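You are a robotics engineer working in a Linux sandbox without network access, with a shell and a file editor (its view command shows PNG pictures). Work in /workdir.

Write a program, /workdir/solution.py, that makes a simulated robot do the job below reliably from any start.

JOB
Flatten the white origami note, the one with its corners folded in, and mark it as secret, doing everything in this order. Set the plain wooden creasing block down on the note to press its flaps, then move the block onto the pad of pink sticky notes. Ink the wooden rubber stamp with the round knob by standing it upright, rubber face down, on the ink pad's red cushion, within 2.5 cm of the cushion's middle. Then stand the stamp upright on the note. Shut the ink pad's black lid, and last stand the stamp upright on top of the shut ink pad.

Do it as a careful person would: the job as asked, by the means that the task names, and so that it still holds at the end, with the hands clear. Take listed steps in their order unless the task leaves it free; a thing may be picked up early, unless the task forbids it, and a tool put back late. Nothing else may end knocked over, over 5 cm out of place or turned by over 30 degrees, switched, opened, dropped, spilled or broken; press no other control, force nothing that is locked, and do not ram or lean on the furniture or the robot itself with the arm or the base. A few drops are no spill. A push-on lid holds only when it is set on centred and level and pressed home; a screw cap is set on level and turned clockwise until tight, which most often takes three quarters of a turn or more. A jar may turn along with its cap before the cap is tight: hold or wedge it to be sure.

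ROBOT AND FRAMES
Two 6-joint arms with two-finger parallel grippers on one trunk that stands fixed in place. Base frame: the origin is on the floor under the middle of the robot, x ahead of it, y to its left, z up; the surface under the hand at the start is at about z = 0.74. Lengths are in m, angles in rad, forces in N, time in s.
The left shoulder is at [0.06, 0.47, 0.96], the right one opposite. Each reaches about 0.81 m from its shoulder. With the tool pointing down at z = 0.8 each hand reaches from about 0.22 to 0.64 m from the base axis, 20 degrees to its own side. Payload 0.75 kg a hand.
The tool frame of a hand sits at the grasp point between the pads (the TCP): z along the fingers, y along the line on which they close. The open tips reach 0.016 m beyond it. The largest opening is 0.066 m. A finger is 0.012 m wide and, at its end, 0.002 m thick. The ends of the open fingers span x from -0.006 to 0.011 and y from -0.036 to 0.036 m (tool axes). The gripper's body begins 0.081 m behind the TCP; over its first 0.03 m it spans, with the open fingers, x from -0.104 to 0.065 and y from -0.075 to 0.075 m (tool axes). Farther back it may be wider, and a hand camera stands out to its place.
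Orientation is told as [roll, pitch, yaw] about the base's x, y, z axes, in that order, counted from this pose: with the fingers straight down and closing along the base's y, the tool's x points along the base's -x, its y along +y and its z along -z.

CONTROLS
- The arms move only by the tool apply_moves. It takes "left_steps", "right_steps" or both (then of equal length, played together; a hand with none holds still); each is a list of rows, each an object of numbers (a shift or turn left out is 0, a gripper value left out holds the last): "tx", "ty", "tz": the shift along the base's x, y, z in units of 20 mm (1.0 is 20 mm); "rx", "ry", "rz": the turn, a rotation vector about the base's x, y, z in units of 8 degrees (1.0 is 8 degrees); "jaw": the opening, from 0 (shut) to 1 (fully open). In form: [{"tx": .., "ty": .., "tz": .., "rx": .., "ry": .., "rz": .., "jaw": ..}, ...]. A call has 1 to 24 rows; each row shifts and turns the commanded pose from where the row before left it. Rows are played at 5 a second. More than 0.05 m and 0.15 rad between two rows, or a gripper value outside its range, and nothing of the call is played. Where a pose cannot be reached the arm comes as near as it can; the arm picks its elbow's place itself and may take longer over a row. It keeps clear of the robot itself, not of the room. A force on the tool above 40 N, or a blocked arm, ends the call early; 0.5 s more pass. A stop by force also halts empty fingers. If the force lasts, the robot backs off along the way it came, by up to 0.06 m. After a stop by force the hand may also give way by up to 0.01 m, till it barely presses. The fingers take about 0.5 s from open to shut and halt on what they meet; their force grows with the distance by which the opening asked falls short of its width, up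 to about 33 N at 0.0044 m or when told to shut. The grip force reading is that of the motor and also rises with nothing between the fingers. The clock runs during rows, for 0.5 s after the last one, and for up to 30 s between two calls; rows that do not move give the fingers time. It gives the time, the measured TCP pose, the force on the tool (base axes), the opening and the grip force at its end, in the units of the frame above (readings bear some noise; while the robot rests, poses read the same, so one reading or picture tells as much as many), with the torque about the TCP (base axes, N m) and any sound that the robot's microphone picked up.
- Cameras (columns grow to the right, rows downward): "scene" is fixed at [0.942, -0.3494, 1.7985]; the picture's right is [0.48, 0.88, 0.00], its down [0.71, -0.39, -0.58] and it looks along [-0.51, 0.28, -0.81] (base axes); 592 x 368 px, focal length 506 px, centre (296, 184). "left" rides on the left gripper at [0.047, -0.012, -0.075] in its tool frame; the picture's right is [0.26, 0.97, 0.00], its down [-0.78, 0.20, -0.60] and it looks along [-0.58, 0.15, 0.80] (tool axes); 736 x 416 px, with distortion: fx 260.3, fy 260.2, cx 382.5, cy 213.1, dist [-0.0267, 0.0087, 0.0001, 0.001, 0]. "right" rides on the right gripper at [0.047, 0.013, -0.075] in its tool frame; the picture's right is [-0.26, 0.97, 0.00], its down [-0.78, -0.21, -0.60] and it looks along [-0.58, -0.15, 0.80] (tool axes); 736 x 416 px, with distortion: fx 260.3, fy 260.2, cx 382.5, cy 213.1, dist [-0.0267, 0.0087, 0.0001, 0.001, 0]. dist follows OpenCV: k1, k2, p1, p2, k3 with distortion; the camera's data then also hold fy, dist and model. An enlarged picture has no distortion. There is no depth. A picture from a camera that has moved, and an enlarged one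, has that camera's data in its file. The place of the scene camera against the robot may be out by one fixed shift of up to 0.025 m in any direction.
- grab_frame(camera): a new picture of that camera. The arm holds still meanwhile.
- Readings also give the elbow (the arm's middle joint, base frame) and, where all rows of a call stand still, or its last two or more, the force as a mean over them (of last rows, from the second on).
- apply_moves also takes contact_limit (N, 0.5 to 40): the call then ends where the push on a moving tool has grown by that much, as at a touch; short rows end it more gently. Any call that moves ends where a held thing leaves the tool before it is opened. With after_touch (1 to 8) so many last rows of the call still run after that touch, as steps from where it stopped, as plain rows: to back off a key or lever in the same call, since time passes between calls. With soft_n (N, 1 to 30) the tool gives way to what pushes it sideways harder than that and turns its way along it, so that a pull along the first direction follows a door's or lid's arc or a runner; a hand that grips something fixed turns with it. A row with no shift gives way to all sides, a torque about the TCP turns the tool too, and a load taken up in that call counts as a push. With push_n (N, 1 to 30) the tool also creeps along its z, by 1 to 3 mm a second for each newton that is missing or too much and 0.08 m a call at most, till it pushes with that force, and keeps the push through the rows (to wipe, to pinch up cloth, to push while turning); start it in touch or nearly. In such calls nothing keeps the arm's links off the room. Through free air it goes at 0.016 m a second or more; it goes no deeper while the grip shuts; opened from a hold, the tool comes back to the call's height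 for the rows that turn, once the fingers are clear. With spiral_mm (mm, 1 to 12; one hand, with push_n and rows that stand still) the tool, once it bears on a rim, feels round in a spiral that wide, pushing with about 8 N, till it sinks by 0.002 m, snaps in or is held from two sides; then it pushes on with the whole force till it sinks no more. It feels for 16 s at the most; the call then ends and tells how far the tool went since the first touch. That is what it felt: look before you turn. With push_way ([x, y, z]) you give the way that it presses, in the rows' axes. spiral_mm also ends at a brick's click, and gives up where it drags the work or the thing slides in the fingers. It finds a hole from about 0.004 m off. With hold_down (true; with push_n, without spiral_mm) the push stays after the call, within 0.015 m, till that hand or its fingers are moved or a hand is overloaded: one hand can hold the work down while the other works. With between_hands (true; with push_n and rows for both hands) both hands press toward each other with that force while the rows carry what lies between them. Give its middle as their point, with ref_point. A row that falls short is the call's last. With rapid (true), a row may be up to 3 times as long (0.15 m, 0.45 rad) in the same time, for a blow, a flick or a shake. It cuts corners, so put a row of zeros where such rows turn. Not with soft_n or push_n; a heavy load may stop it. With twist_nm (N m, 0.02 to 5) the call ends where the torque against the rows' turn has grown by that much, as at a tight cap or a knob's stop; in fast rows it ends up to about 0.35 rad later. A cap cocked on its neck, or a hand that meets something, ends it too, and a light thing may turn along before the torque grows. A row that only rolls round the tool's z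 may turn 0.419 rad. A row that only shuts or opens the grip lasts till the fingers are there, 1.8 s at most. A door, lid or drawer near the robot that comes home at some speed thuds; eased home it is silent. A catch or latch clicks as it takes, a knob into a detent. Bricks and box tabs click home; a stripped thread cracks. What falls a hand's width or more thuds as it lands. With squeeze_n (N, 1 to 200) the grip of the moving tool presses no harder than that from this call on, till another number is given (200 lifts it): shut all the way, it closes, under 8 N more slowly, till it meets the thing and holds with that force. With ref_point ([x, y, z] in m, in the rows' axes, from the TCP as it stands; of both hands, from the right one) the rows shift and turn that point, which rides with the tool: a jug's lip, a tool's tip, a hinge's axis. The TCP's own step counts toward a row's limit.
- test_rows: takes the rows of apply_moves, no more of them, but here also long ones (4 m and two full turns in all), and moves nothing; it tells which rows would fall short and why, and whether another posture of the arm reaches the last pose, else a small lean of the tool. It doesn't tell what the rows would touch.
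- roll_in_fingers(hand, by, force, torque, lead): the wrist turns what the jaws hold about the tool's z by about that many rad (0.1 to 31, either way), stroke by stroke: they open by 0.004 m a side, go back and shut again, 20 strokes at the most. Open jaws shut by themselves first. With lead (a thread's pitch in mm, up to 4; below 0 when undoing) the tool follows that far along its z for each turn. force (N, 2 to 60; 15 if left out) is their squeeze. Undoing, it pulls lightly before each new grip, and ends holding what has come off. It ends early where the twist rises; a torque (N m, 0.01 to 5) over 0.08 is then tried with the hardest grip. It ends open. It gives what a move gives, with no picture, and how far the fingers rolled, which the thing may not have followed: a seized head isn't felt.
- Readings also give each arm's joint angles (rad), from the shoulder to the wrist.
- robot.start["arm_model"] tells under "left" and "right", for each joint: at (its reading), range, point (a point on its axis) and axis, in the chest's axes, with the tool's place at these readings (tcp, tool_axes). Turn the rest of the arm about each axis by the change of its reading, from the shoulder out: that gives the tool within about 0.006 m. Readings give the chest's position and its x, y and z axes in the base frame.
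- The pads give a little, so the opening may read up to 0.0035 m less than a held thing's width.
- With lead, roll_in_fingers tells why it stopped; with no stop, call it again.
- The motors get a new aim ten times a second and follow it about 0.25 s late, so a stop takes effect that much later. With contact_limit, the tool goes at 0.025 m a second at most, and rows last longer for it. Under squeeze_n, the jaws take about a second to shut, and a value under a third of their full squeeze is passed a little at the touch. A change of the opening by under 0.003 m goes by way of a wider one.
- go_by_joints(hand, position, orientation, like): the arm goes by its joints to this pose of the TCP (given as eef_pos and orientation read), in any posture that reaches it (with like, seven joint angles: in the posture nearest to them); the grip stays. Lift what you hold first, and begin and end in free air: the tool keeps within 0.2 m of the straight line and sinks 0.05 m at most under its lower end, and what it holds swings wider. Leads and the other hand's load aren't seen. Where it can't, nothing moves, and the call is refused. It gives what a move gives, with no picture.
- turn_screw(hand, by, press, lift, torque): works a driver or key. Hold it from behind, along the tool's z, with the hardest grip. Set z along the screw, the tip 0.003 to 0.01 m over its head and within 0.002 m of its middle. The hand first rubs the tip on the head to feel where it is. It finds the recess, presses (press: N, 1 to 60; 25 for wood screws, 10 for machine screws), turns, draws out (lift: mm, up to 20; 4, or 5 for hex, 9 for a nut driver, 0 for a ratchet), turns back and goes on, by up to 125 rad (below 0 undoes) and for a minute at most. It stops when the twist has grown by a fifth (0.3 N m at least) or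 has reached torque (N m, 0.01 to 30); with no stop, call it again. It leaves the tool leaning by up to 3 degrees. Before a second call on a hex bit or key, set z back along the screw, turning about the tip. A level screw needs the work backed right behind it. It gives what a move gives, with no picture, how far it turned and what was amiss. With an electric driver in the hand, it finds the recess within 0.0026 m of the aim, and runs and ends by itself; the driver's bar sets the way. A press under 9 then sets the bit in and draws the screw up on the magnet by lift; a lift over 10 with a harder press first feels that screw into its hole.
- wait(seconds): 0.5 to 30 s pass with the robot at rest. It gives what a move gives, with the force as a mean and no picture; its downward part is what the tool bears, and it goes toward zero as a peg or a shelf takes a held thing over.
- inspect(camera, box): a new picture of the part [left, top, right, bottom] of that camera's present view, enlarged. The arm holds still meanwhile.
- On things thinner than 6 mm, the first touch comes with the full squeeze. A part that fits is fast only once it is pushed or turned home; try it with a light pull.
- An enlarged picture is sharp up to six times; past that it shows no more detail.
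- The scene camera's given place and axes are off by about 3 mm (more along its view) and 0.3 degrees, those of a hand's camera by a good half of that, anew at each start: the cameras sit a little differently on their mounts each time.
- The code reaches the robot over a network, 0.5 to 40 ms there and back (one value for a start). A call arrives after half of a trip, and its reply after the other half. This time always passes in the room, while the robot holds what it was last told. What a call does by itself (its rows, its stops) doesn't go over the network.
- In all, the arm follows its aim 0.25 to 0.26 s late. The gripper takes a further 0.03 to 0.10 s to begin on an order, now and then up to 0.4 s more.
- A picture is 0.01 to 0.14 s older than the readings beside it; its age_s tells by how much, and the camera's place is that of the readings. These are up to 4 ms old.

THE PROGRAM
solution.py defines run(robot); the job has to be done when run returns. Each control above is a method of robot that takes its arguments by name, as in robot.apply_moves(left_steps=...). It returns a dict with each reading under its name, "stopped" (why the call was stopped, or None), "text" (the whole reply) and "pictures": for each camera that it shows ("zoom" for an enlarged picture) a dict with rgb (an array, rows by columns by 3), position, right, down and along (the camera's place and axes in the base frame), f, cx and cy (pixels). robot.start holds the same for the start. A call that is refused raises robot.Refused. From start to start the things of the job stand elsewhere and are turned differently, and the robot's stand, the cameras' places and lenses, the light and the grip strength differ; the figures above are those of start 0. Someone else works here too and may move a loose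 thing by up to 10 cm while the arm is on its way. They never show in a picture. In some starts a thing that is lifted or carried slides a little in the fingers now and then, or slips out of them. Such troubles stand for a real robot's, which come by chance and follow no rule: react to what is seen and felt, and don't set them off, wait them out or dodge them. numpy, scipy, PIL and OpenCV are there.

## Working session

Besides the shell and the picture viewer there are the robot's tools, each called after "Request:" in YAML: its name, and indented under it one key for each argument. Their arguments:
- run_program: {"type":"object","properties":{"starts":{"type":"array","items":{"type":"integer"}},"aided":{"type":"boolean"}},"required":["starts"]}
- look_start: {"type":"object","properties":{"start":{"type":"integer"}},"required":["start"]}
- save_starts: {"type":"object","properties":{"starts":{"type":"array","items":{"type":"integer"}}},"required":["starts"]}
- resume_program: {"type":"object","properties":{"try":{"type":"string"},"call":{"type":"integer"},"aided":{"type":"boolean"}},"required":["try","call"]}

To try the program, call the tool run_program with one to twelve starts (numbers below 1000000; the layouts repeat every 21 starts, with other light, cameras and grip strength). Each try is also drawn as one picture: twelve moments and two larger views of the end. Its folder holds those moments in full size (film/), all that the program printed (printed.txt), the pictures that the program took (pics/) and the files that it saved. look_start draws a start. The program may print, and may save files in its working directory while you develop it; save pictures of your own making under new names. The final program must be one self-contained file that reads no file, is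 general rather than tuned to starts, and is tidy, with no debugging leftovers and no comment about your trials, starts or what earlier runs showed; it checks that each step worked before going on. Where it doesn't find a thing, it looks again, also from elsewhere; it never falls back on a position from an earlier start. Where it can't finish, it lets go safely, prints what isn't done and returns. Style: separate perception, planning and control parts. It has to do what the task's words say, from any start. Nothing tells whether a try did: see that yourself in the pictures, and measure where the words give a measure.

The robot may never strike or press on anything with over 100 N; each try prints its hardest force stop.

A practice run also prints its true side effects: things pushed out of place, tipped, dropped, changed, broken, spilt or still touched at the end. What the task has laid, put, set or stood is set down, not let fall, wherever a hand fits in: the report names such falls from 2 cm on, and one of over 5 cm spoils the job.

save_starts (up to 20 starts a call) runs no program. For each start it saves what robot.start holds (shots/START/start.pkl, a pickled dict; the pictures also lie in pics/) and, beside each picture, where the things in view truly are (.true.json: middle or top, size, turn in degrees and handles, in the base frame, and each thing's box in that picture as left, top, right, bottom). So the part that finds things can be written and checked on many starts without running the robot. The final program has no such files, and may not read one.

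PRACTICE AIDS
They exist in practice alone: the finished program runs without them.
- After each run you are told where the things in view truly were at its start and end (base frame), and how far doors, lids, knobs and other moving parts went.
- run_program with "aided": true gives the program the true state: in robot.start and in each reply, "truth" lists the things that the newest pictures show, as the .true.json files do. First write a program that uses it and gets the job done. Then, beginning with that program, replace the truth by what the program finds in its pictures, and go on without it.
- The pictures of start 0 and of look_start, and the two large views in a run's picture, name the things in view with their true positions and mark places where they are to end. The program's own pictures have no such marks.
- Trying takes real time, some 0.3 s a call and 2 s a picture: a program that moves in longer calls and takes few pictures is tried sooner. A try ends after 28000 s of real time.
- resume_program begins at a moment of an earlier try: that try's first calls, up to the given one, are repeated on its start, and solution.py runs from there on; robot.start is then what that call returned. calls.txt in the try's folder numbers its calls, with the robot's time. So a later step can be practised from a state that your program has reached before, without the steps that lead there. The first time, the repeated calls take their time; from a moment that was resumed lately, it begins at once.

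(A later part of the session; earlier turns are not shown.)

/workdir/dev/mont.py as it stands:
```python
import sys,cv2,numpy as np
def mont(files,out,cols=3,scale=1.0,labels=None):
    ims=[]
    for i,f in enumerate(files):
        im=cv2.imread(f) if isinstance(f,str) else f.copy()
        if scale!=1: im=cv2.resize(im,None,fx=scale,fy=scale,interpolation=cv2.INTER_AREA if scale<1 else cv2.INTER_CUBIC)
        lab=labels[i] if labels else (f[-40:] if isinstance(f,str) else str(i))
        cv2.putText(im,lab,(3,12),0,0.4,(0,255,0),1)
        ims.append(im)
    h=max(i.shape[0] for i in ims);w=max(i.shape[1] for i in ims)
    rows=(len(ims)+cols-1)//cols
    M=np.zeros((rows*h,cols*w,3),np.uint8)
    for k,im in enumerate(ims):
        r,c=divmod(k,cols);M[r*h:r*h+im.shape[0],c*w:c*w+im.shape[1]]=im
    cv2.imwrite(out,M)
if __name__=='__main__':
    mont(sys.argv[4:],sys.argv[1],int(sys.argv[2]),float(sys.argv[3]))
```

View /workdir/dev/v/m1.png

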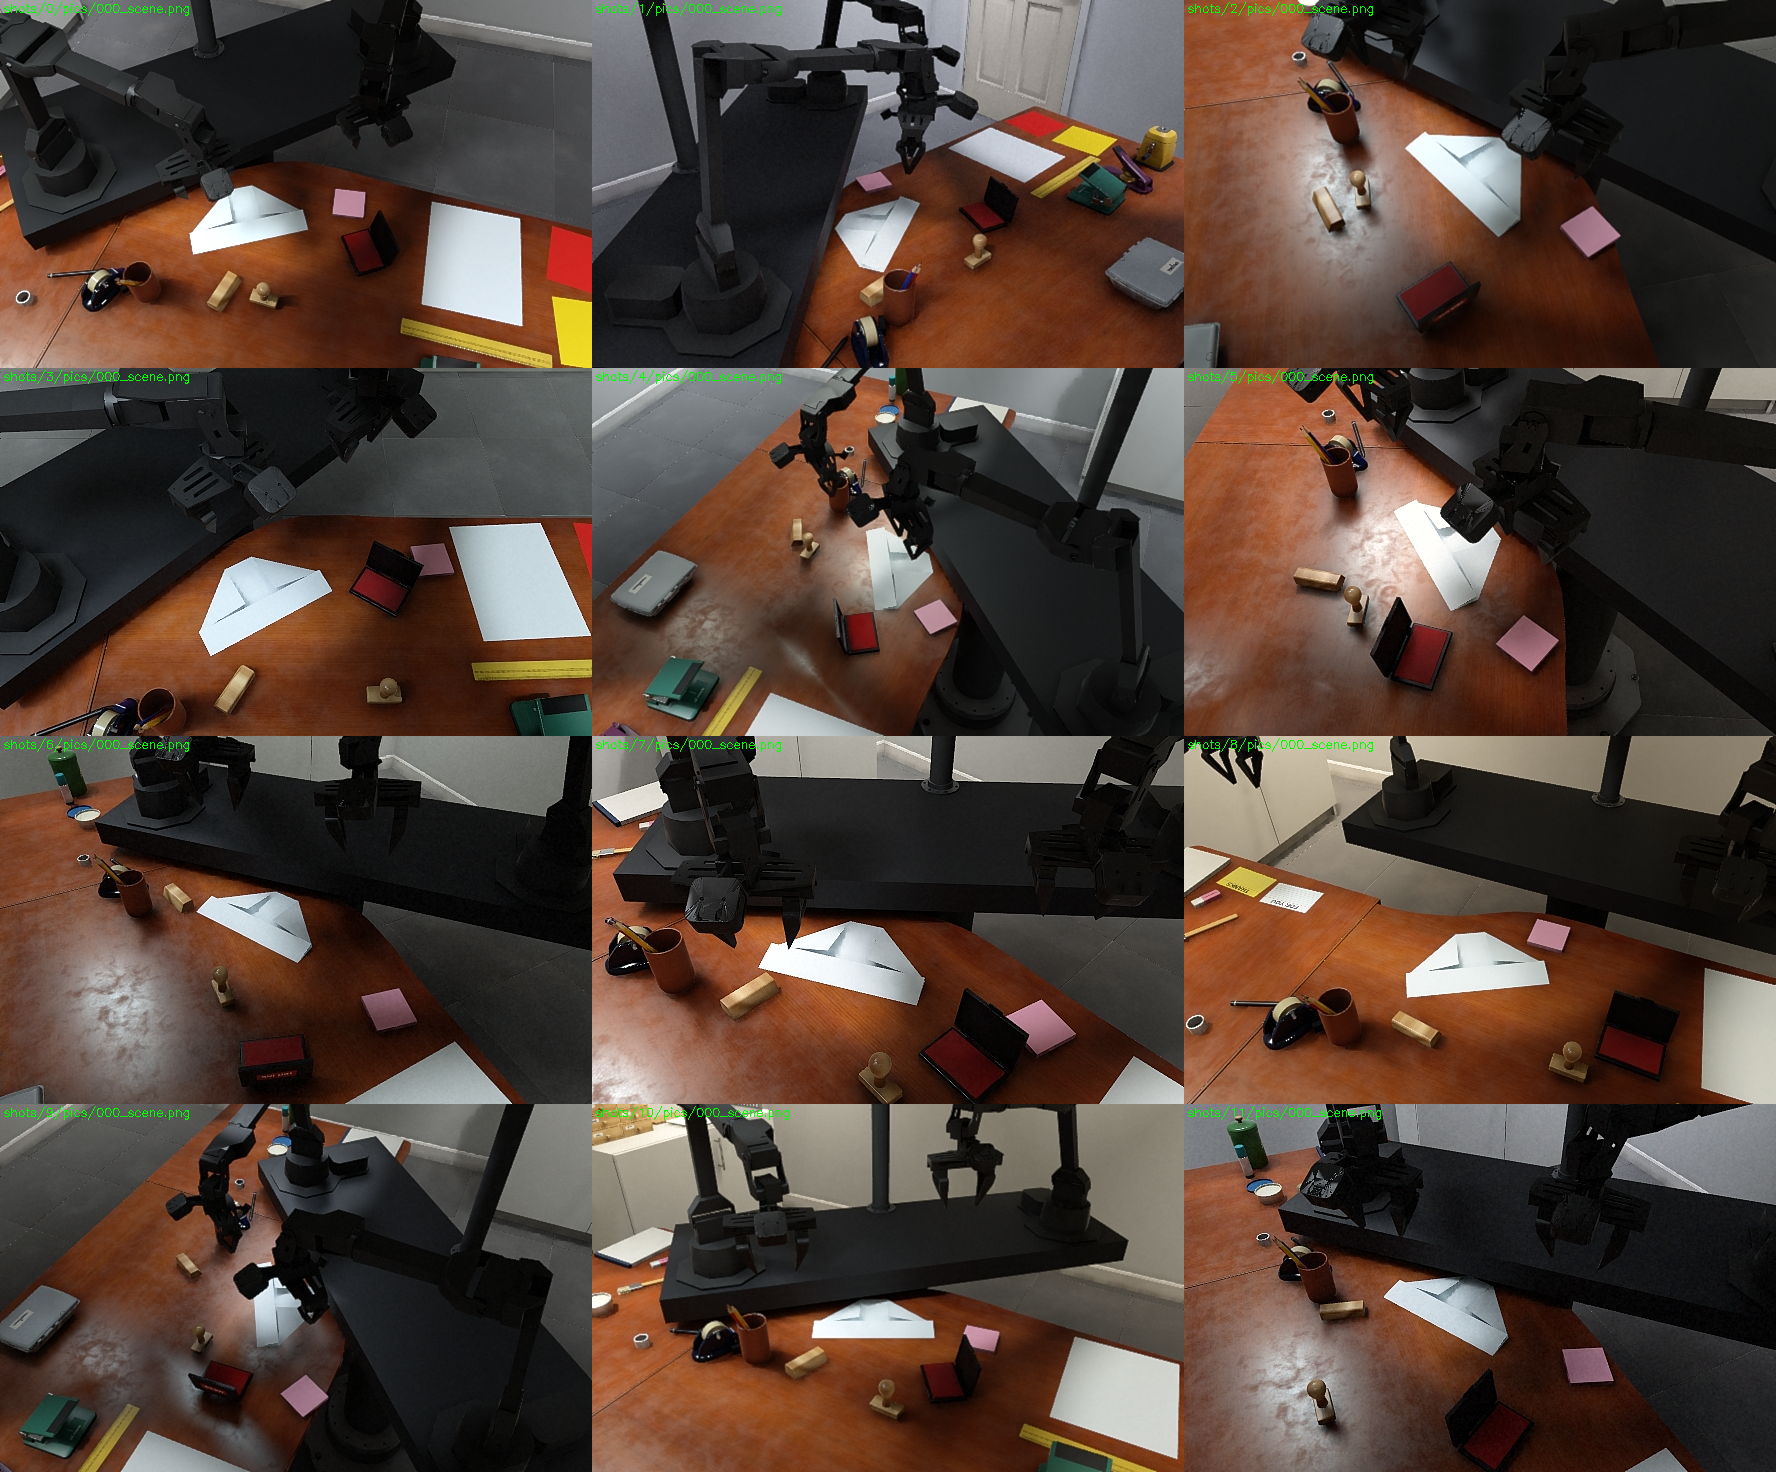

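View /workdir/dev/v/m2.png

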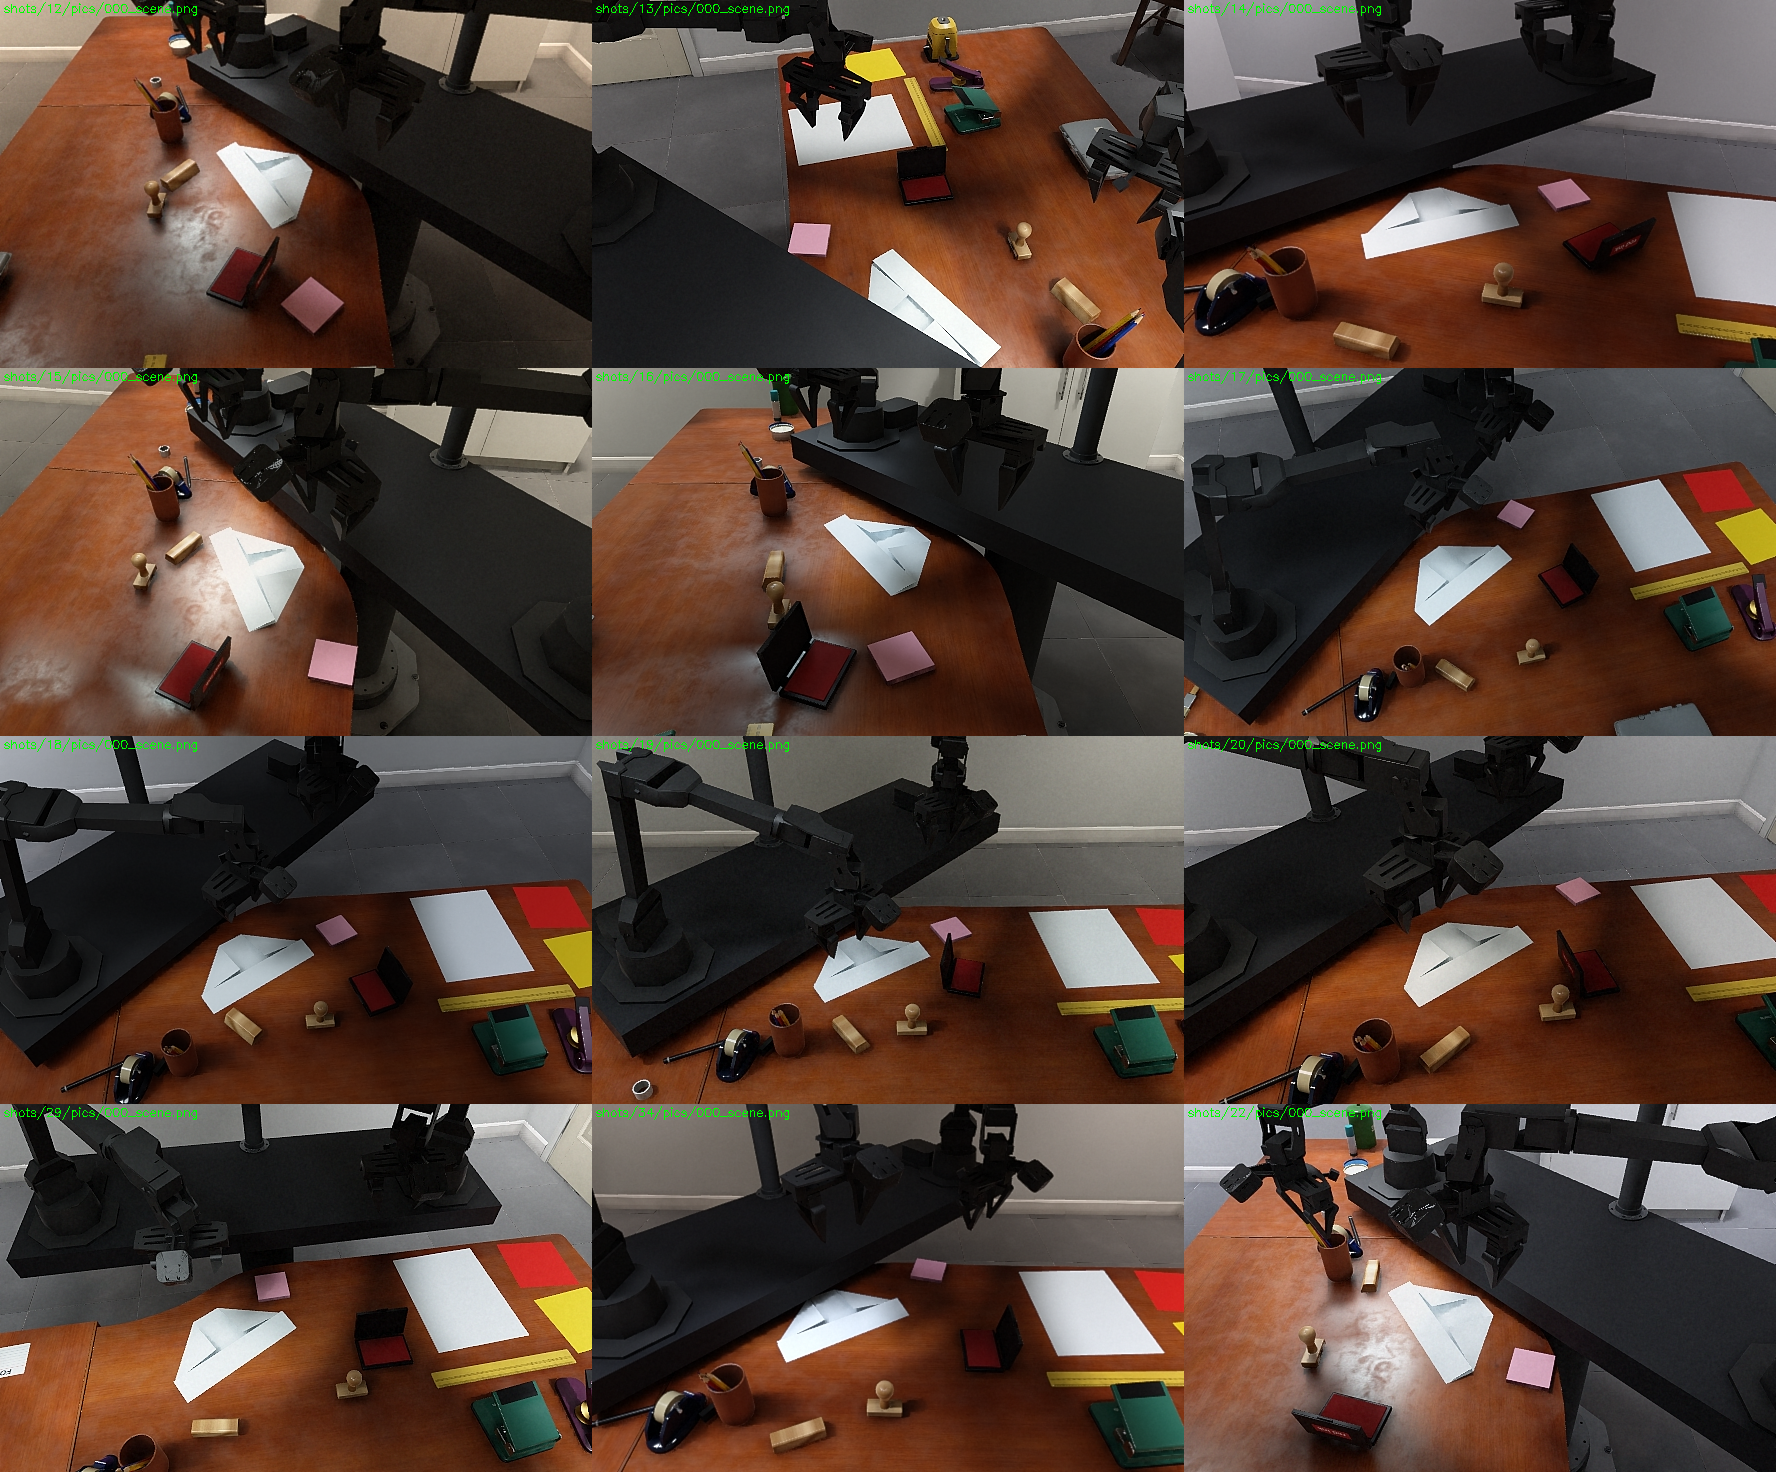

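```bash
cd /workdir; python3 dev/mont.py dev/v/m1.png 2 1 $(for i in 1 5 12 15; do echo shots/$i/pics/000_right.png shots/$i/pics/000_left.png; done)
python3 - <<'E'
import pickle,numpy as np
from scipy.spatial.transform import Rotation as R
np.set_printoptions(precision=4,suppress=True,linewidth=200)
for s in range(0,40,3):
    st=pickle.load(open(f'/workdir/shots/{s}/start.pkl','rb'))
    for h in ['left','right']:
        p=st['pictures'][h]
        Rt=R.from_euler('xyz',st[h+'_orientation']).as_matrix()@np.diag([-1,1,-1])
        print(s,h,Rt.T@(p['position']-st[h+'_eef_pos']),Rt.T@p['along'],Rt.T@p['right'],p['f'],p['cx'],p['cy'],p['dist'],p['rgb'].shape, st[h+'_orientation'], st['arm_model'][h]['point'][0])
    print(st['pictures']['scene']['rgb'].shape, [k for k in st['pictures']['scene']])
E
```

```text
0 left [ 0.0472 -0.0125 -0.076 ] [-0.578   0.1522  0.8017] [0.2555 0.9668 0.0007] 260.3 382.5 213.1 [-0.0267  0.0087  0.0001  0.001   0.    ] (416, 736, 3) [0.009, 0.011, 0.0] [0.06, 0.47, -0.0481]
0 right [ 0.0476  0.0116 -0.0758] [-0.5768 -0.153   0.8024] [-0.2557  0.9668  0.0005] 260.3 382.5 213.1 [-0.0267  0.0087  0.0001  0.001   0.    ] (416, 736, 3) [-0.007, 0.007, 0.003] [0.06, -0.47, -0.048]
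(368, 592, 3) ['position', 'right', 'down', 'along', 'f', 'cx', 'cy', 'age_s', 'rgb']
3 left [ 0.0469 -0.0125 -0.0761] [-0.5777  0.1521  0.802 ] [0.2568 0.9664 0.0019] 260.3 382.5 213.1 [-0.0267  0.0087  0.0001  0.001   0.    ] (416, 736, 3) [0.012, 0.005, 0.0] [0.06, 0.47, -0.0481]
3 right [ 0.0461  0.0128 -0.076 ] [-0.5778 -0.1533  0.8016] [-0.2558  0.9667  0.0006] 260.3 382.5 213.1 [-0.0267  0.0087  0.0001  0.001   0.    ] (416, 736, 3) [-0.01, 0.007, 0.002] [0.06, -0.47, -0.048]
(368, 592, 3) ['position', 'right', 'down', 'along', 'f', 'cx', 'cy', 'age_s', 'rgb']
6 left [ 0.047  -0.0127 -0.0759] [-0.5766  0.1546  0.8023] [ 0.2567  0.9666 -0.0018] 260.3 382.5 213.1 [-0.0267  0.0087  0.0001  0.001   0.    ] (416, 736, 3) [0.01, 0.008, 0.0] [0.06, 0.47, -0.048]
6 right [ 0.0471  0.0123 -0.0755] [-0.5775 -0.1516  0.8021] [-0.2549  0.967  -0.0008] 260.3 382.5 213.1 [-0.0267  0.0087  0.0001  0.001   0.    ] (416, 736, 3) [-0.007, 0.009, 0.002] [0.06, -0.47, -0.0481]
(368, 592, 3) ['position', 'right', 'down', 'along', 'f', 'cx', 'cy', 'age_s', 'rgb']
9 left [ 0.0469 -0.0121 -0.076 ] [-0.5771  0.1522  0.8023] [0.2557 0.9668 0.0006] 260.3 382.5 213.1 [-0.0267  0.0087  0.0001  0.001   0.    ] (416, 736, 3) [0.009, 0.009, -0.002] [0.06, 0.47, -0.048]
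9 right [ 0.0468  0.0132 -0.0758] [-0.576  -0.1536  0.8029] [-0.2566  0.9666  0.0007] 260.3 382.5 213.1 [-0.0267  0.0087  0.0001  0.001   0.    ] (416, 736, 3) [-0.011, 0.007, 0.0] [0.06, -0.47, -0.0481]
(368, 592, 3) ['position', 'right', 'down', 'along', 'f', 'cx', 'cy', 'age_s', 'rgb']
12 left [ 0.0474 -0.0127 -0.0761] [-0.577  0.155  0.802] [ 0.2575  0.9663 -0.0015] 260.3 382.5 213.1 [-0.0267  0.0087  0.0001  0.001   0.    ] (416, 736, 3) [0.012, 0.009, 0.0] [0.06, 0.47, -0.0481]
12 right [ 0.0477  0.012  -0.0757] [-0.5768 -0.1497  0.8029] [-0.2528  0.9675 -0.0013] 260.3 382.5 213.1 [-0.0267  0.0087  0.0001  0.001   0.    ] (416, 736, 3) [-0.007, 0.007, -0.002] [0.06, -0.47, -0.048]
(368, 592, 3) ['position', 'right', 'down', 'along', 'f', 'cx', 'cy', 'age_s', 'rgb']
15 left [ 0.0468 -0.0122 -0.0759] [-0.5757  0.1539  0.8031] [ 0.2557  0.9668 -0.002 ] 260.3 382.5 213.1 [-0.0267  0.0087  0.0001  0.001   0.    ] (416, 736, 3) [0.01, 0.007, -0.002] [0.06, 0.47, -0.048]
15 right [ 0.0467  0.0125 -0.0756] [-0.5754 -0.1515  0.8036] [-0.2565  0.9665 -0.0014] 260.3 382.5 213.1 [-0.0267  0.0087  0.0001  0.001   0.    ] (416, 736, 3) [-0.009, 0.009, 0.002] [0.06, -0.47, -0.0481]
(368, 592, 3) ['position', 'right', 'down', 'along', 'f', 'cx', 'cy', 'age_s', 'rgb']
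18 left [ 0.0477 -0.0126 -0.0761] [-0.5777  0.1517  0.802 ] [0.2543 0.9672 0.0002] 260.3 382.5 213.1 [-0.0267  0.0087  0.0001  0.001   0.    ] (416, 736, 3) [0.011, 0.009, 0.0] [0.06, 0.47, -0.048]
18 right [ 0.0481  0.0123 -0.0758] [-0.5759 -0.1538  0.8029] [-0.257   0.9664  0.0008] 260.3 382.5 213.1 [-0.0267  0.0087  0.0001  0.001   0.    ] (416, 736, 3) [-0.007, 0.007, 0.002] [0.06, -0.47, -0.0481]
(368, 592, 3) ['position', 'right', 'down', 'along', 'f', 'cx', 'cy', 'age_s', 'rgb']
21 left [ 0.0478 -0.0125 -0.0759] [-0.5777  0.1532  0.8017] [ 0.2553  0.9668 -0.0008] 260.3 382.5 213.1 [-0.0267  0.0087  0.0001  0.001   0.    ] (416, 736, 3) [0.009, 0.009, 0.0] [0.06, 0.47, -0.0481]
21 right [ 0.0475  0.0125 -0.0753] [-0.5766 -0.1534  0.8025] [-0.2581  0.9661 -0.0007] 260.3 382.5 213.1 [-0.0267  0.0087  0.0001  0.001   0.    ] (416, 736, 3) [-0.009, 0.007, 0.002] [0.06, -0.47, -0.048]
(368, 592, 3) ['position', 'right', 'down', 'along', 'f', 'cx', 'cy', 'age_s', 'rgb']
24 left [ 0.0471 -0.0125 -0.076 ] [-0.5791  0.1514  0.8011] [0.2552 0.9669 0.0018] 260.3 382.5 213.1 [-0.0267  0.0087  0.0001  0.001   0.    ] (416, 736, 3) [0.01, 0.007, 0.0] [0.06, 0.47, -0.048]
24 right [ 0.0471  0.0118 -0.0757] [-0.5788 -0.1555  0.8005] [-0.2577  0.9661  0.0014] 260.3 382.5 213.1 [-0.0267  0.0087  0.0001  0.001   0.    ] (416, 736, 3) [-0.01, 0.011, 0.004] [0.06, -0.47, -0.0481]
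(368, 592, 3) ['position', 'right', 'down', 'along', 'f', 'cx', 'cy', 'age_s', 'rgb']
27 left [ 0.0472 -0.0122 -0.076 ] [-0.5757  0.154   0.803 ] [ 0.2556  0.9669 -0.0021] 260.3 382.5 213.1 [-0.0267  0.0087  0.0001  0.001   0.    ] (416, 736, 3) [0.01, 0.009, 0.0] [0.06, 0.47, -0.048]
27 right [ 0.0474  0.0131 -0.0759] [-0.5771 -0.1514  0.8026] [-0.2562  0.9666 -0.0017] 260.3 382.5 213.1 [-0.0267  0.0087  0.0001  0.001   0.    ] (416, 736, 3) [-0.01, 0.007, 0.002] [0.06, -0.47, -0.0481]
(368, 592, 3) ['position', 'right', 'down', 'along', 'f', 'cx', 'cy', 'age_s', 'rgb']
30 left [ 0.0469 -0.013  -0.076 ] [-0.5764  0.1517  0.803 ] [0.2552 0.9669 0.0005] 260.3 382.5 213.1 [-0.0267  0.0087  0.0001  0.001   0.    ] (416, 736, 3) [0.007, 0.008, -0.002] [0.06, 0.47, -0.048]
30 right [ 0.0469  0.0116 -0.0759] [-0.5769 -0.1551  0.802 ] [-0.2581  0.9661  0.0011] 260.3 382.5 213.1 [-0.0267  0.0087  0.0001  0.001   0.    ] (416, 736, 3) [-0.009, 0.009, 0.002] [0.06, -0.47, -0.0481]
(368, 592, 3) ['position', 'right', 'down', 'along', 'f', 'cx', 'cy', 'age_s', 'rgb']
33 left [ 0.0471 -0.0127 -0.0759] [-0.5764  0.1521  0.8029] [ 0.2543  0.9672 -0.0007] 260.3 382.5 213.1 [-0.0267  0.0087  0.0001  0.001   0.    ] (416, 736, 3) [0.012, 0.007, 0.0] [0.06, 0.47, -0.0481]
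33 right [ 0.0479  0.0122 -0.0758] [-0.576  -0.1521  0.8032] [-0.2562  0.9666 -0.0008] 260.3 382.5 213.1 [-0.0267  0.0087  0.0001  0.001   0.    ] (416, 736, 3) [-0.007, 0.007, -0.002] [0.06, -0.47, -0.048]
(368, 592, 3) ['position', 'right', 'down', 'along', 'f', 'cx', 'cy', 'age_s', 'rgb']
36 left [ 0.0474 -0.0125 -0.0759] [-0.5774  0.1525  0.8021] [0.2567 0.9664 0.001 ] 260.3 382.5 213.1 [-0.0267  0.0087  0.0001  0.001   0.    ] (416, 736, 3) [0.01, 0.007, -0.002] [0.06, 0.47, -0.0481]
36 right [ 0.0476  0.0125 -0.0759] [-0.5774 -0.1539  0.8018] [-0.2565  0.9665  0.0008] 260.3 382.5 213.1 [-0.0267  0.0087  0.0001  0.001   0.    ] (416, 736, 3) [-0.009, 0.011, 0.002] [0.06, -0.47, -0.048]
(368, 592, 3) ['position', 'right', 'down', 'along', 'f', 'cx', 'cy', 'age_s', 'rgb']
39 left [ 0.0472 -0.0126 -0.0755] [-0.5767  0.1529  0.8024] [ 0.2551  0.9669 -0.0008] 260.3 382.5 213.1 [-0.0267  0.0087  0.0001  0.001   0.    ] (416, 736, 3) [0.012, 0.009, 0.0] [0.06, 0.47, -0.048]
39 right [ 0.047   0.012  -0.0757] [-0.5761 -0.1528  0.8029] [-0.2561  0.9667  0.0003] 260.3 382.5 213.1 [-0.0267  0.0087  0.0001  0.001   0.    ] (416, 736, 3) [-0.005, 0.009, 0.002] [0.06, -0.47, -0.0481]
(368, 592, 3) ['position', 'right', 'down', 'along', 'f', 'cx', 'cy', 'age_s', 'rgb']
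```

View /workdir/dev/v/m1.png

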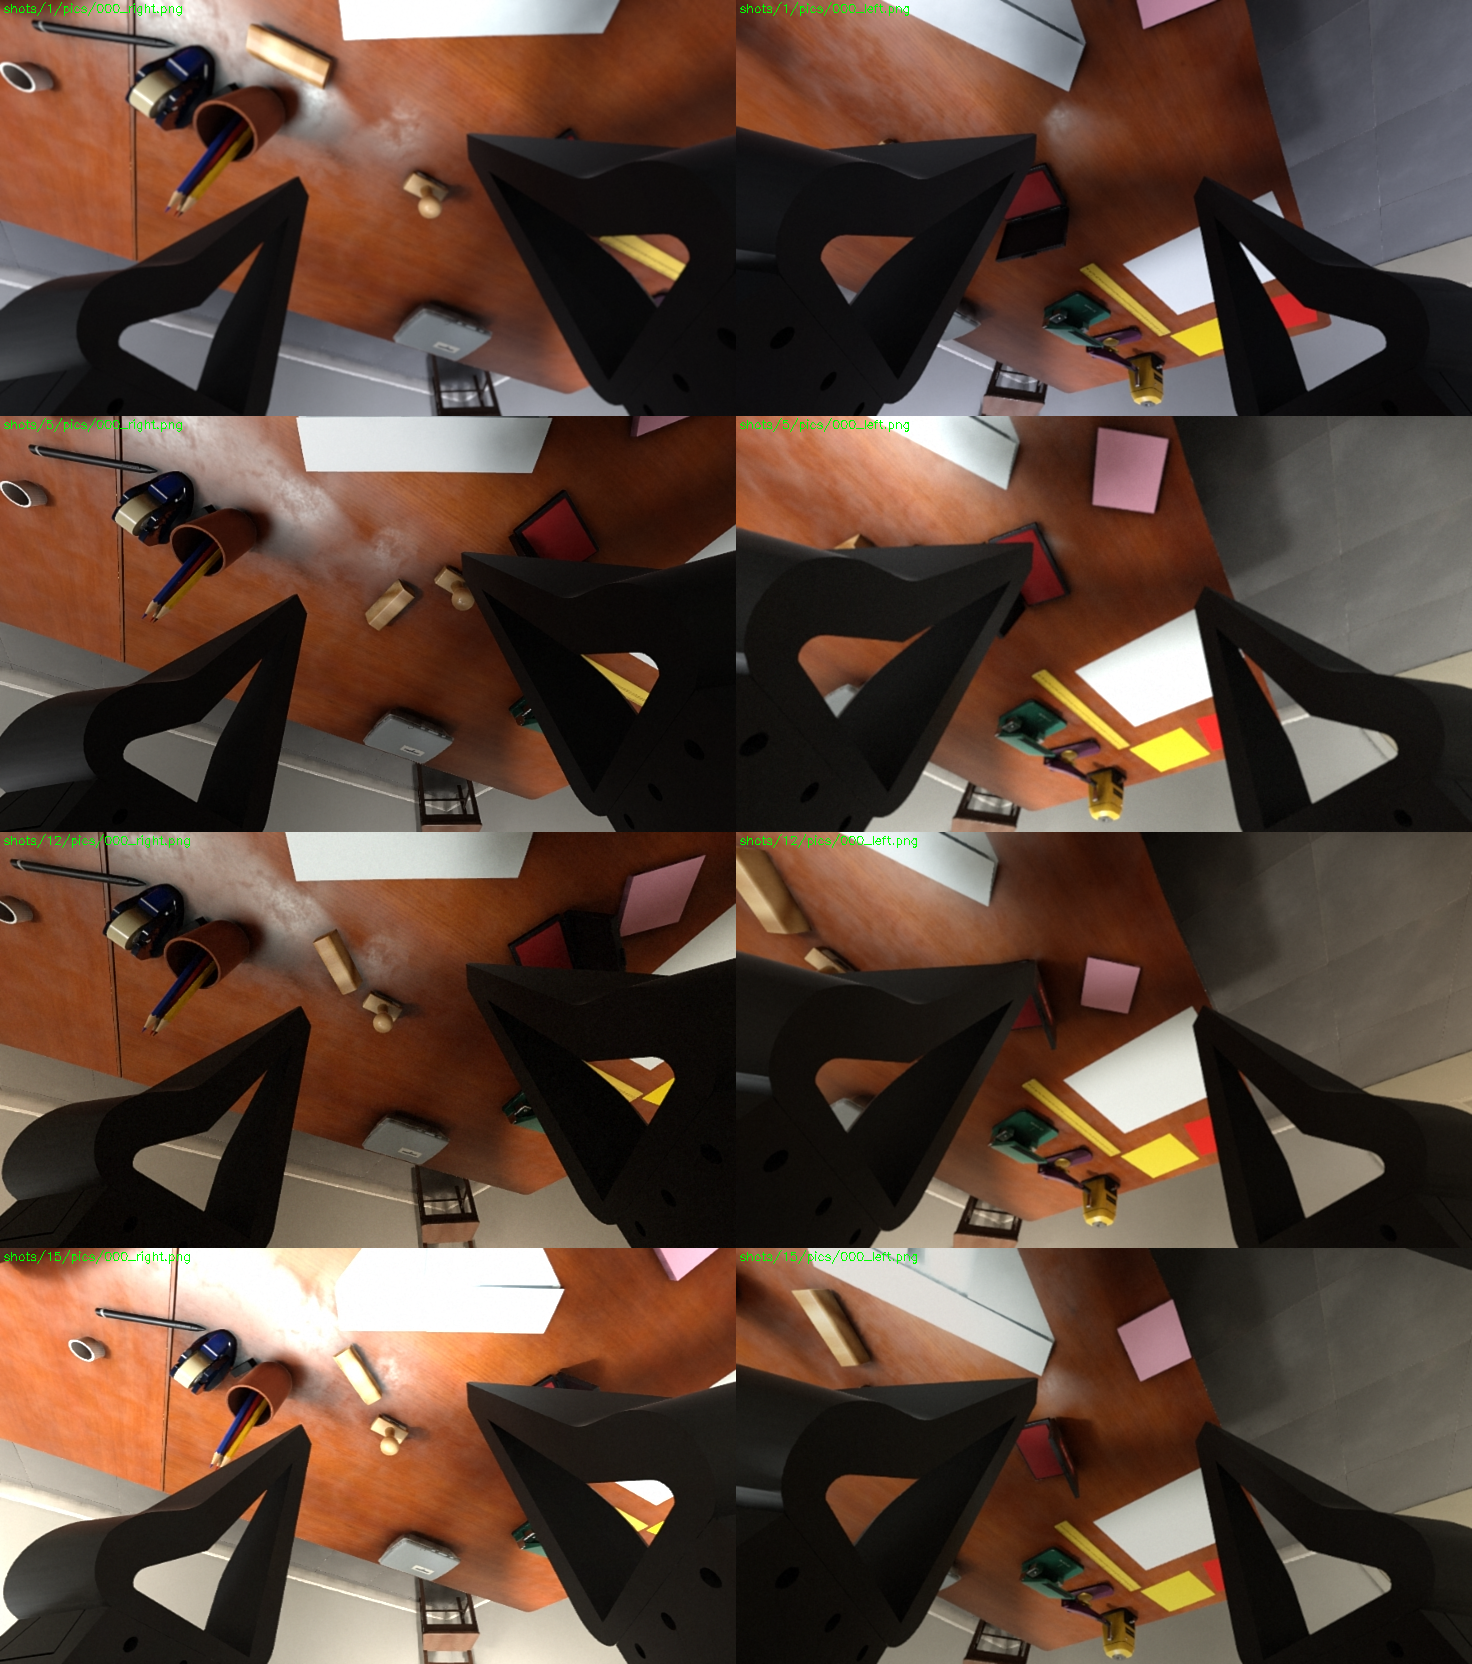

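```bash
cd /workdir; cat > solution.py <<'E'
import numpy as np, time, pickle
def run(robot):
    st=robot.start
    print(st.keys()); print([m for m in dir(robot) if not m.startswith('_')])
    tr=st['truth']; print(type(tr)); print(str(tr)[:1500])
    things={t['name']:t for t in (tr['things'] if isinstance(tr,dict) and 'things' in tr else tr)}
    c=st['pictures']['scene']
    for n,hw in [('rubber stamp',49),('creasing block',49),('ink pad',80),('folded note',110),('sticky notes',60)]:
        d=np.array(things[n]['centre'])-c['position']
        u=c['cx']+c['f']*d@c['right']/(d@c['along']); v=c['cy']+c['f']*d@c['down']/(d@c['along'])
        hh=hw*368/592
        v=min(v,368-hh)
        t=time.time()
        r=robot.inspect(camera='scene',box=[int(u-hw),int(v-hh),int(u+hw),int(v+hh)])
        print(n,time.time()-t,[k for k in r],r['text'][:400],{k:(x if k!='rgb' else x.shape) for k,x in r['pictures']['zoom'].items()})
    t=time.time(); r=robot.inspect(camera='scene',box=[200,150,300,250]); print(time.time()-t,{k:(x if k!='rgb' else x.shape) for k,x in r['pictures']['zoom'].items()})
    t=time.time(); r=robot.inspect(camera='right',box=[200,0,568,208]); print(time.time()-t,{k:(x if k!='rgb' else x.shape) for k,x in r['pictures']['zoom'].items()})
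    t=time.time(); r=robot.apply_moves(right_steps=[{'tz':-1,'ty':1}]*4); print(time.time()-t,[k for k in r],list(r['pictures']),r['text'])
    t=time.time(); r=robot.apply_moves(right_steps=[{}]*24); print(time.time()-t,list(r['pictures']),r['text'])
    t=time.time(); r=robot.grab_frame(camera='right'); print(time.time()-t,[k for k in r],list(r['pictures']),r['text'])
    t=time.time(); r=robot.test_rows(right_steps=[{'tx':5},{'tx':5},{'tx':5}]); print(time.time()-t,r)
    t=time.time(); r=robot.wait(seconds=1); print(time.time()-t,[k for k in r],r['text'])
E
```

```text
(no output)
```

Request:
run_program:
  starts: [7]
  aided: true

```text
start 7: the program ran to its end; ended at 8 s after 12 calls; force stops 0; side effects: none; picture: runs/003_start7/film.png
truly, at the start (base frame, m): creasing block middle [0.38, -0.315, 0.752], turned 137.0 degrees; folded note middle [0.283, -0.17, 0.744], its own corners [[0.296, -0.138, 0.761], [0.279, -0.205, 0.76], [0.257, -0.308, 0.752], [0.327, -0.037, 0.751]], 58% lying open; sticky notes middle [0.416, 0.134, 0.745], turned 121.0 degrees; rubber stamp middle [0.527, -0.1, 0.777], turned -135.0 degrees; ink pad middle [0.486, 0.016, 0.746], turned 44.0 degrees; ink pad lid middle [0.452, 0.052, 0.784], turned to 100.1 degrees (shut 0.0, open 178.0); pencil middle [0.366, -0.452, 0.827], turned -134.0 degrees; colored pencil middle [0.361, -0.458, 0.826], turned -135.0 degrees; colored pencil middle [0.355, -0.464, 0.827], turned -136.0 degrees; pencil pot middle [0.348, -0.445, 0.788], turned -135.0 degrees; letter sheet middle [0.633, 0.251, 0.74], its own corners [[0.601, 0.425, 0.74], [0.457, 0.264, 0.74], [0.664, 0.077, 0.74], [0.809, 0.238, 0.74]], 100% lying open; tape spool middle [0.298,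 -0.526, 0.784], turned -65.0 degrees; tape roll middle [0.296, -0.522, 0.783], turned -65.0 degrees; tape dispenser middle [0.297, -0.525, 0.768], turned -65.0 degrees; crayon case lid middle [0.869, -0.303, 0.781], turned to -0.0 degrees (shut 0.0, open 115.0)
truly, at the end (base frame, m): creasing block middle [0.38, -0.315, 0.752], turned 137.0 degrees; folded note middle [0.283, -0.17, 0.744], its own corners [[0.296, -0.138, 0.761], [0.279, -0.205, 0.76], [0.257, -0.308, 0.752], [0.327, -0.037, 0.751]], 58% lying open; sticky notes middle [0.416, 0.134, 0.745], turned 121.0 degrees; rubber stamp middle [0.527, -0.1, 0.777], turned -135.0 degrees; ink pad middle [0.486, 0.016, 0.746], turned 44.0 degrees; ink pad lid middle [0.452, 0.052, 0.784], turned to 100.1 degrees (shut 0.0, open 178.0); pencil middle [0.366, -0.452, 0.827], turned -134.0 degrees; colored pencil middle [0.361, -0.458, 0.826], turned -135.0 degrees; pencil pot middle [0.348, -0.445, 0.788], turned -135.0 degrees; colored pencil middle [0.355, -0.464, 0.827], turned -136.0 degrees; letter sheet middle [0.633, 0.251, 0.74], its own corners [[0.601, 0.425, 0.74], [0.457, 0.264, 0.74], [0.664, 0.077, 0.74], [0.809, 0.238, 0.74]], 100% lying open; tape roll middle [0.296, -0.522, 0.783], turned -65.0 degrees; tape spool middle [0.298, -0.526, 0.784], turned -65.0 degrees; tape dispenser middle [0.297, -0.525, 0.768], turned -65.0 degrees; hole punch lever middle [0.847, 0.002, 0.795], turned to -0.0 degrees (shut 0.0, open 27.0); hole punch middle [0.839, 0.009, 0.762], turned -129.0 degrees
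truly, parts that move: ink pad lid turns from 0 (shut) to 178 (open) degrees: 100.1 at the start, 100.1 to 100.1 on the way, 100.1 at the end; crayon case lid turns from 0 (shut) to 115 (open) degrees: -0 at the start, -0 to -0 on the way, -0 at the end; hole punch lever turns from 0 (shut) to 27 (open) degrees: -0 at the start, -0 to -0 on the way, -0 at the end
74, 0.835]}, {'name': 'colored pencil', 'centre': [0.355, -0.464, 0.827], 'size': [0.008, 0.007, 0.175], 'yaw': -136.0, 'tilt': 158, 'foot_top_z': [0.745, 0.91]}, {'name': 'letter sheet', 'centre': [0.633, 0.251, 0.74], 'corners': [[0.664, 0.077, 0.74], [0.809, 0.238, 0.74], [0.601, 0.425, 0.74], [0.457, 0.264, 0.74]], 'top_z': 0.741, 'own_corners': [[0.601, 0.425, 0.74], [0.457, 0.264, 0.74], [0.664, 0.077, 0.74], [0.809, 0.238, 0.74]], 'lies_open': 1.0}, {'name': 'tape roll', 'centre': [0.296, -0.522, 0.783], 'size': [0.06, 0.051, 0.019], 'yaw': -65.0, 'tilt': 90, 'foot_top_z': [0.758, 0.809]}, {'name': 'tape spool', 'centre': [0.298, -0.526, 0.784], 'size': [0.024, 0.024, 0.036], 'yaw': -65.0, 'tilt': 90, 'foot_top_z': [0.772, 0.796]}, {'name': 'tape dispenser', 'centre': [0.297, -0.525, 0.768], 'size': [0.118, 0.057, 0.056], 'yaw': -65.0, 'tilt': 0, 'foot_top_z': [0.74, 0.796]}, {'name': 'hole punch lever', 'centre': [0.847, 0.002, 0.795], 'handles': [[0.815, 0.027, 0.815]], 'moves': 'turns', 'axis': [-0.63, -0.78, 0.0], 'pivot': [0.873, -0.019, 0.778], 'now': -0.0, 'shut_open': [0.0, 27.0]}, {'name': 'hole punch', 'centre': [0.839, 0.009, 0.762], 'size': [0.11, 0.116, 0.045], 'yaw': -129.0, 'tilt': 0, 'foot_top_z': [0.74, 0.785]}], 'pictures': {}}
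1.4403901100158691 ['stopped', 'text', 'clock', 'left_eef_pos', 'left_orientation', 'left_contact_force', 'left_mean force', 'left_moment', 'left_opening', 'left_gripper_force', 'left_joint angles', 'left_elbow', 'right_eef_pos', 'right_orientation', 'right_contact_force', 'right_mean force', 'right_moment', 'right_opening', 'right_gripper_force', 'right_joint angles', 'right_elbow', 'chest position', 'chest axes', 'truth', 'pictures'] clock: 8.3
left_eef_pos: [0.3942, 0.1391, 0.9572]
left_orientation: [0.009, 0.009, -0.002]
left_contact_force: [1.7, -2.0, 1.3]
left_mean force: [2.24, -1.85, 1.06]
left_moment: [0.11, 0.15, 0.0]
left_opening: 0.0661
left_gripper_force: 0.0
left_joint angles: [0.78, 0.424, 0.0, 1.321, 0.0, 1.41, 0.778]
left_elbow: [0.1859, 0.345, 1.2092]
right_eef_pos: [0.4602, -0.1729, 0.8719]
right_orientation: [-0.009, 0.007, 0.002]
right_contact_force: [-8.1, -6.1, 1.6]
right_mean force: [-8.01, -6.68, 1.76]
right_moment: [-0.09, 0.16, 0.0]
right_opening: 0.0661
right_gripper_force: 0.1
right_joint angles: [0.639, 0.6, 0.0, 1.319, -0.002, 1.234, 0.637]
right_elbow: [0.2348, -0.3402, 1.1741]
chest position: [0.0, 0.0002, 0.96]
chest axes: [[1.0, 0.0, 0.0], [0.0, 1.0, 0.0], [0.0, 0.0, 1.0]]
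```

```bash
cd /workdir; ls runs/003_start7 runs/003_start7/*/; cut -c1-900 runs/003_start7/printed.txt | grep -v "^left_\|^right_\|^chest" | head -60; cat runs/003_start7/calls.txt | cut -c1-200
```

```text
runs/003_start7:
calls.txt
film
film.png
pics
printed.txt
solution.py

runs/003_start7/film/:
00_0s.png
01_0s.png
02_0s.png
03_7s.png
04_7s.png
05_7s.png
06_7s.png
07_7s.png
08_7s.png
09_8s.png
10_8s.png
11_8s.png

runs/003_start7/pics/:
000_left.json
000_left.png
000_right.json
000_right.png
000_scene.json
000_scene.png
001_zoom.json
001_zoom.png
002_zoom.json
002_zoom.png
003_zoom.json
003_zoom.png
004_zoom.json
004_zoom.png
005_zoom.json
005_zoom.png
006_zoom.json
006_zoom.png
007_zoom.json
007_zoom.png
011_right.json
011_right.png
dict_keys(['stopped', 'text', 'clock', 'left_eef_pos', 'left_orientation', 'left_contact_force', 'left_moment', 'left_opening', 'left_gripper_force', 'left_joint angles', 'left_elbow', 'right_eef_pos', 'right_orientation', 'right_contact_force', 'right_moment', 'right_opening', 'right_gripper_force', 'right_joint angles', 'right_elbow', 'chest position', 'chest axes', 'truth', 'pictures', 'arm_model'])
['Refused', 'start']
<class 'list'>
[{'name': 'creasing block', 'centre': [0.38, -0.315, 0.752], 'size': [0.085, 0.034, 0.024], 'yaw': 137.0, 'tilt': 0, 'foot_top_z': [0.74, 0.764]}, {'name': 'folded note', 'centre': [0.283, -0.17, 0.744], 'corners': [[0.307, -0.321, 0.741], [0.378, -0.05, 0.741], [0.325, -0.037, 0.74], [0.177, -0.176, 0.741]], 'top_z': 0.761, 'own_corners': [[0.296, -0.138, 0.761], [0.279, -0.205, 0.76], [0.257, -0.308, 0.752], [0.327, -0.037, 0.751]], 'lies_open': 0.58}, {'name': 'sticky notes', 'centre': [0.416, 0.134, 0.745], 'size': [0.076, 0.076, 0.01], 'yaw': 121.0, 'tilt': 0, 'foot_top_z': [0.74, 0.75]}, {'name':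 'rubber stamp', 'centre': [0.527, -0.1, 0.777], 'size': [0.06, 0.03, 0.074], 'yaw': -135.0, 'tilt': 0, 'foot_top_z': [0.74, 0.814]}, {'name': 'ink pad', 'centre': [0.486, 0.016, 0.746], 'size': [0.11, 0.072, 0.013], 'yaw': 44.0, 'tilt': 0, 'foot_top_z': [0.74, 0.753]}, {'name': 'ink pad li
rubber stamp 1.4939515590667725 ['stopped', 'text', '6.03 times; it has an f, cx and cy of its own', 'truth', 'pictures'] 6.03 times; it has an f, cx and cy of its own {'position': array([ 0.9127, -0.0631,  1.3631]), 'right': array([-0.0419,  0.9991,  0.    ]), 'down': array([ 0.6443,  0.027 , -0.7643]), 'along': array([-0.7636, -0.032 , -0.6449]), 'f': 3049.8, 'cx': 392.5, 'cy': -711.9, 'age_s': 0.06, 'rgb': (368, 592, 3)}
creasing block 0.9254164695739746 ['stopped', 'text', '6.03 times; it has an f, cx and cy of its own', 'truth', 'pictures'] 6.03 times; it has an f, cx and cy of its own {'position': array([ 0.9127, -0.0631,  1.3631]), 'right': array([-0.0419,  0.9991,  0.    ]), 'down': array([ 0.6443,  0.027 , -0.7643]), 'along': array([-0.7636, -0.032 , -0.6449]), 'f': 3049.8, 'cx': 1164.7, 'cy': -253.4, 'age_s': 0.07, 'rgb': (368, 592, 3)}
ink pad 0.6890232563018799 ['stopped', 'text', '3.68 times; it has an f, cx and cy of its own', 'truth', 'pictures'] 3.68 times; it has an f, cx and cy of its own {'position': array([ 0.9127, -0.0631,  1.3631]), 'right': array([-0.0419,  0.9991,  0.    ]), 'down': array([ 0.6443,  0.027 , -0.7643]), 'along': array([-0.7636, -0.032 , -0.6449]), 'f': 1860.4, 'cx': 49.4, 'cy': -309.1, 'age_s': 0.08, 'rgb': (368, 592, 3)}
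folded note 0.5988028049468994 ['stopped', 'text', '2.69 times; it has an f, cx and cy of its own', 'truth', 'pictures'] 2.69 times; it has an f, cx and cy of its own {'position': array([ 0.9127, -0.0631,  1.3631]), 'right': array([-0.0419,  0.9991,  0.    ]), 'down': array([ 0.6443,  0.027 , -0.7643]), 'along': array([-0.7636, -0.032 , -0.6449]), 'f': 1357.9, 'cx': 422.2, 'cy': 86.0, 'age_s': 0.09, 'rgb': (368, 592, 3)}
sticky notes 0.6742959022521973 ['stopped', 'text', '4.93 times; it has an f, cx and cy of its own', 'truth', 'pictures'] 4.93 times; it has an f, cx and cy of its own {'position': array([ 0.9127, -0.0631,  1.3631]), 'right': array([-0.0419,  0.9991,  0.    ]), 'down': array([ 0.6443,  0.027 , -0.7643]), 'along': array([-0.7636, -0.032 , -0.6449]), 'f': 2494.0, 'cx': -404.5, 'cy': -324.1, 'age_s': 0.1, 'rgb': (368, 592, 3)}
0.6327023506164551 {'position': array([ 0.9127, -0.0631,  1.3631]), 'right': array([-0.0419,  0.9991,  0.    ]), 'down': array([ 0.6443,  0.027 , -0.7643]), 'along': array([-0.7636, -0.032 , -0.6449]), 'f': 1860.4, 'cx': 465.3, 'cy': 125.1, 'age_s': 0.043, 'rgb': (368, 592, 3)}
1.142289161682129 {'position': array([ 0.4142, -0.2384,  1.0263]), 'right': array([ 0.2548,  0.967 , -0.0099]), 'down': array([ 0.7817, -0.2   ,  0.5908]), 'along': array([ 0.5692, -0.1583, -0.8068]), 'f': 509.0, 'cx': 366.1, 'cy': 425.9, 'age_s': 0.048, 'rgb': (416, 736, 3)}
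1.399613857269287 ['stopped', 'text', 'clock', 'left_eef_pos', 'left_orientation', 'left_contact_force', 'left_moment', 'left_opening', 'left_gripper_force', 'left_joint angles', 'left_elbow', 'right_eef_pos', 'right_orientation', 'right_contact_force', 'right_moment', 'right_opening', 'right_gripper_force', 'right_joint angles', 'right_elbow', "right joints allow a turn about the tool's z of", 'chest position', 'chest axes', 'truth', 'pictures'] [] clock: 1.4
right joints allow a turn about the tool's z of: [2.269, -3.665]
4.6203529834747314 [] clock: 6.8
right joints allow a turn about the tool's z of: [2.269, -3.665]
1.682255506515503 ['stopped', 'text', 'taken', 'truth', 'pictures'] ['right'] taken
0.24266862869262695 {'stopped': None, 'text': 'right hand would fall short: row 2, 3 (row 2: joint 2 at its end (1 is at the shoulder); short by 0.085 m and 0.0 rad; no clear posture reaches the last pose from here)', 'right hand would fall short': 'row 2, 3 (row 2: joint 2 at its end (1 is at the shoulder); short by 0.085 m and 0.0 rad; no clear posture reaches the last pose from here)', 'truth': [{'name': 'creasing block', 'centre': [0.38, -0.315, 0.752], 'size': [0.085, 0.034, 0.024], 'yaw': 137.0, 'tilt': 0, 'foot_top_z': [0.74, 0.764]}, {'name': 'folded note', 'centre': [0.283, -0.17, 0.744], 'corners': [[0.307, -0.321, 0.741], [0.378, -0.05, 0.741], [0.325, -0.037, 0.74], [0.177, -0.176, 0.741]], 'top_z': 0.761, 'own_corners': [[0.296, -0.138, 0.761], [0.279, -0.205, 0.76], [0.257, -0.308, 0.752], [0.327, -0.037, 0.751]], 'lies_open': 0.58}, {'name': 'sticky notes', 'centre': [0.41
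1.4403901100158691 ['stopped', 'text', 'clock', 'left_eef_pos', 'left_orientation', 'left_contact_force', 'left_mean force', 'left_moment', 'left_opening', 'left_gripper_force', 'left_joint angles', 'left_elbow', 'right_eef_pos', 'right_orientation', 'right_contact_force', 'right_mean force', 'right_moment', 'right_opening', 'right_gripper_force', 'right_joint angles', 'right_elbow', 'chest position', 'chest axes', 'truth', 'pictures'] clock: 8.3
1 0.1 s inspect
2 0.1 s inspect
3 0.1 s inspect
4 0.1 s inspect
5 0.1 s inspect
6 0.1 s inspect
7 0.1 s inspect
8 1.4 s apply_moves
9 6.8 s apply_moves
10 6.8 s grab_frame
11 6.8 s test_rows
12 8.3 s wait
```

```bash
cd /workdir; python3 dev/mont.py dev/v/m1.png 3 1 runs/003_start7/pics/00[1-7]_zoom.png runs/003_start7/pics/011_right.png; python3 -c "
import cv2; print(cv2.imread('runs/003_start7/film.png').shape, cv2.imread('runs/003_start7/film/00_0s.png').shape)"
```

```text
(1000, 1280, 3) (400, 640, 3)
```

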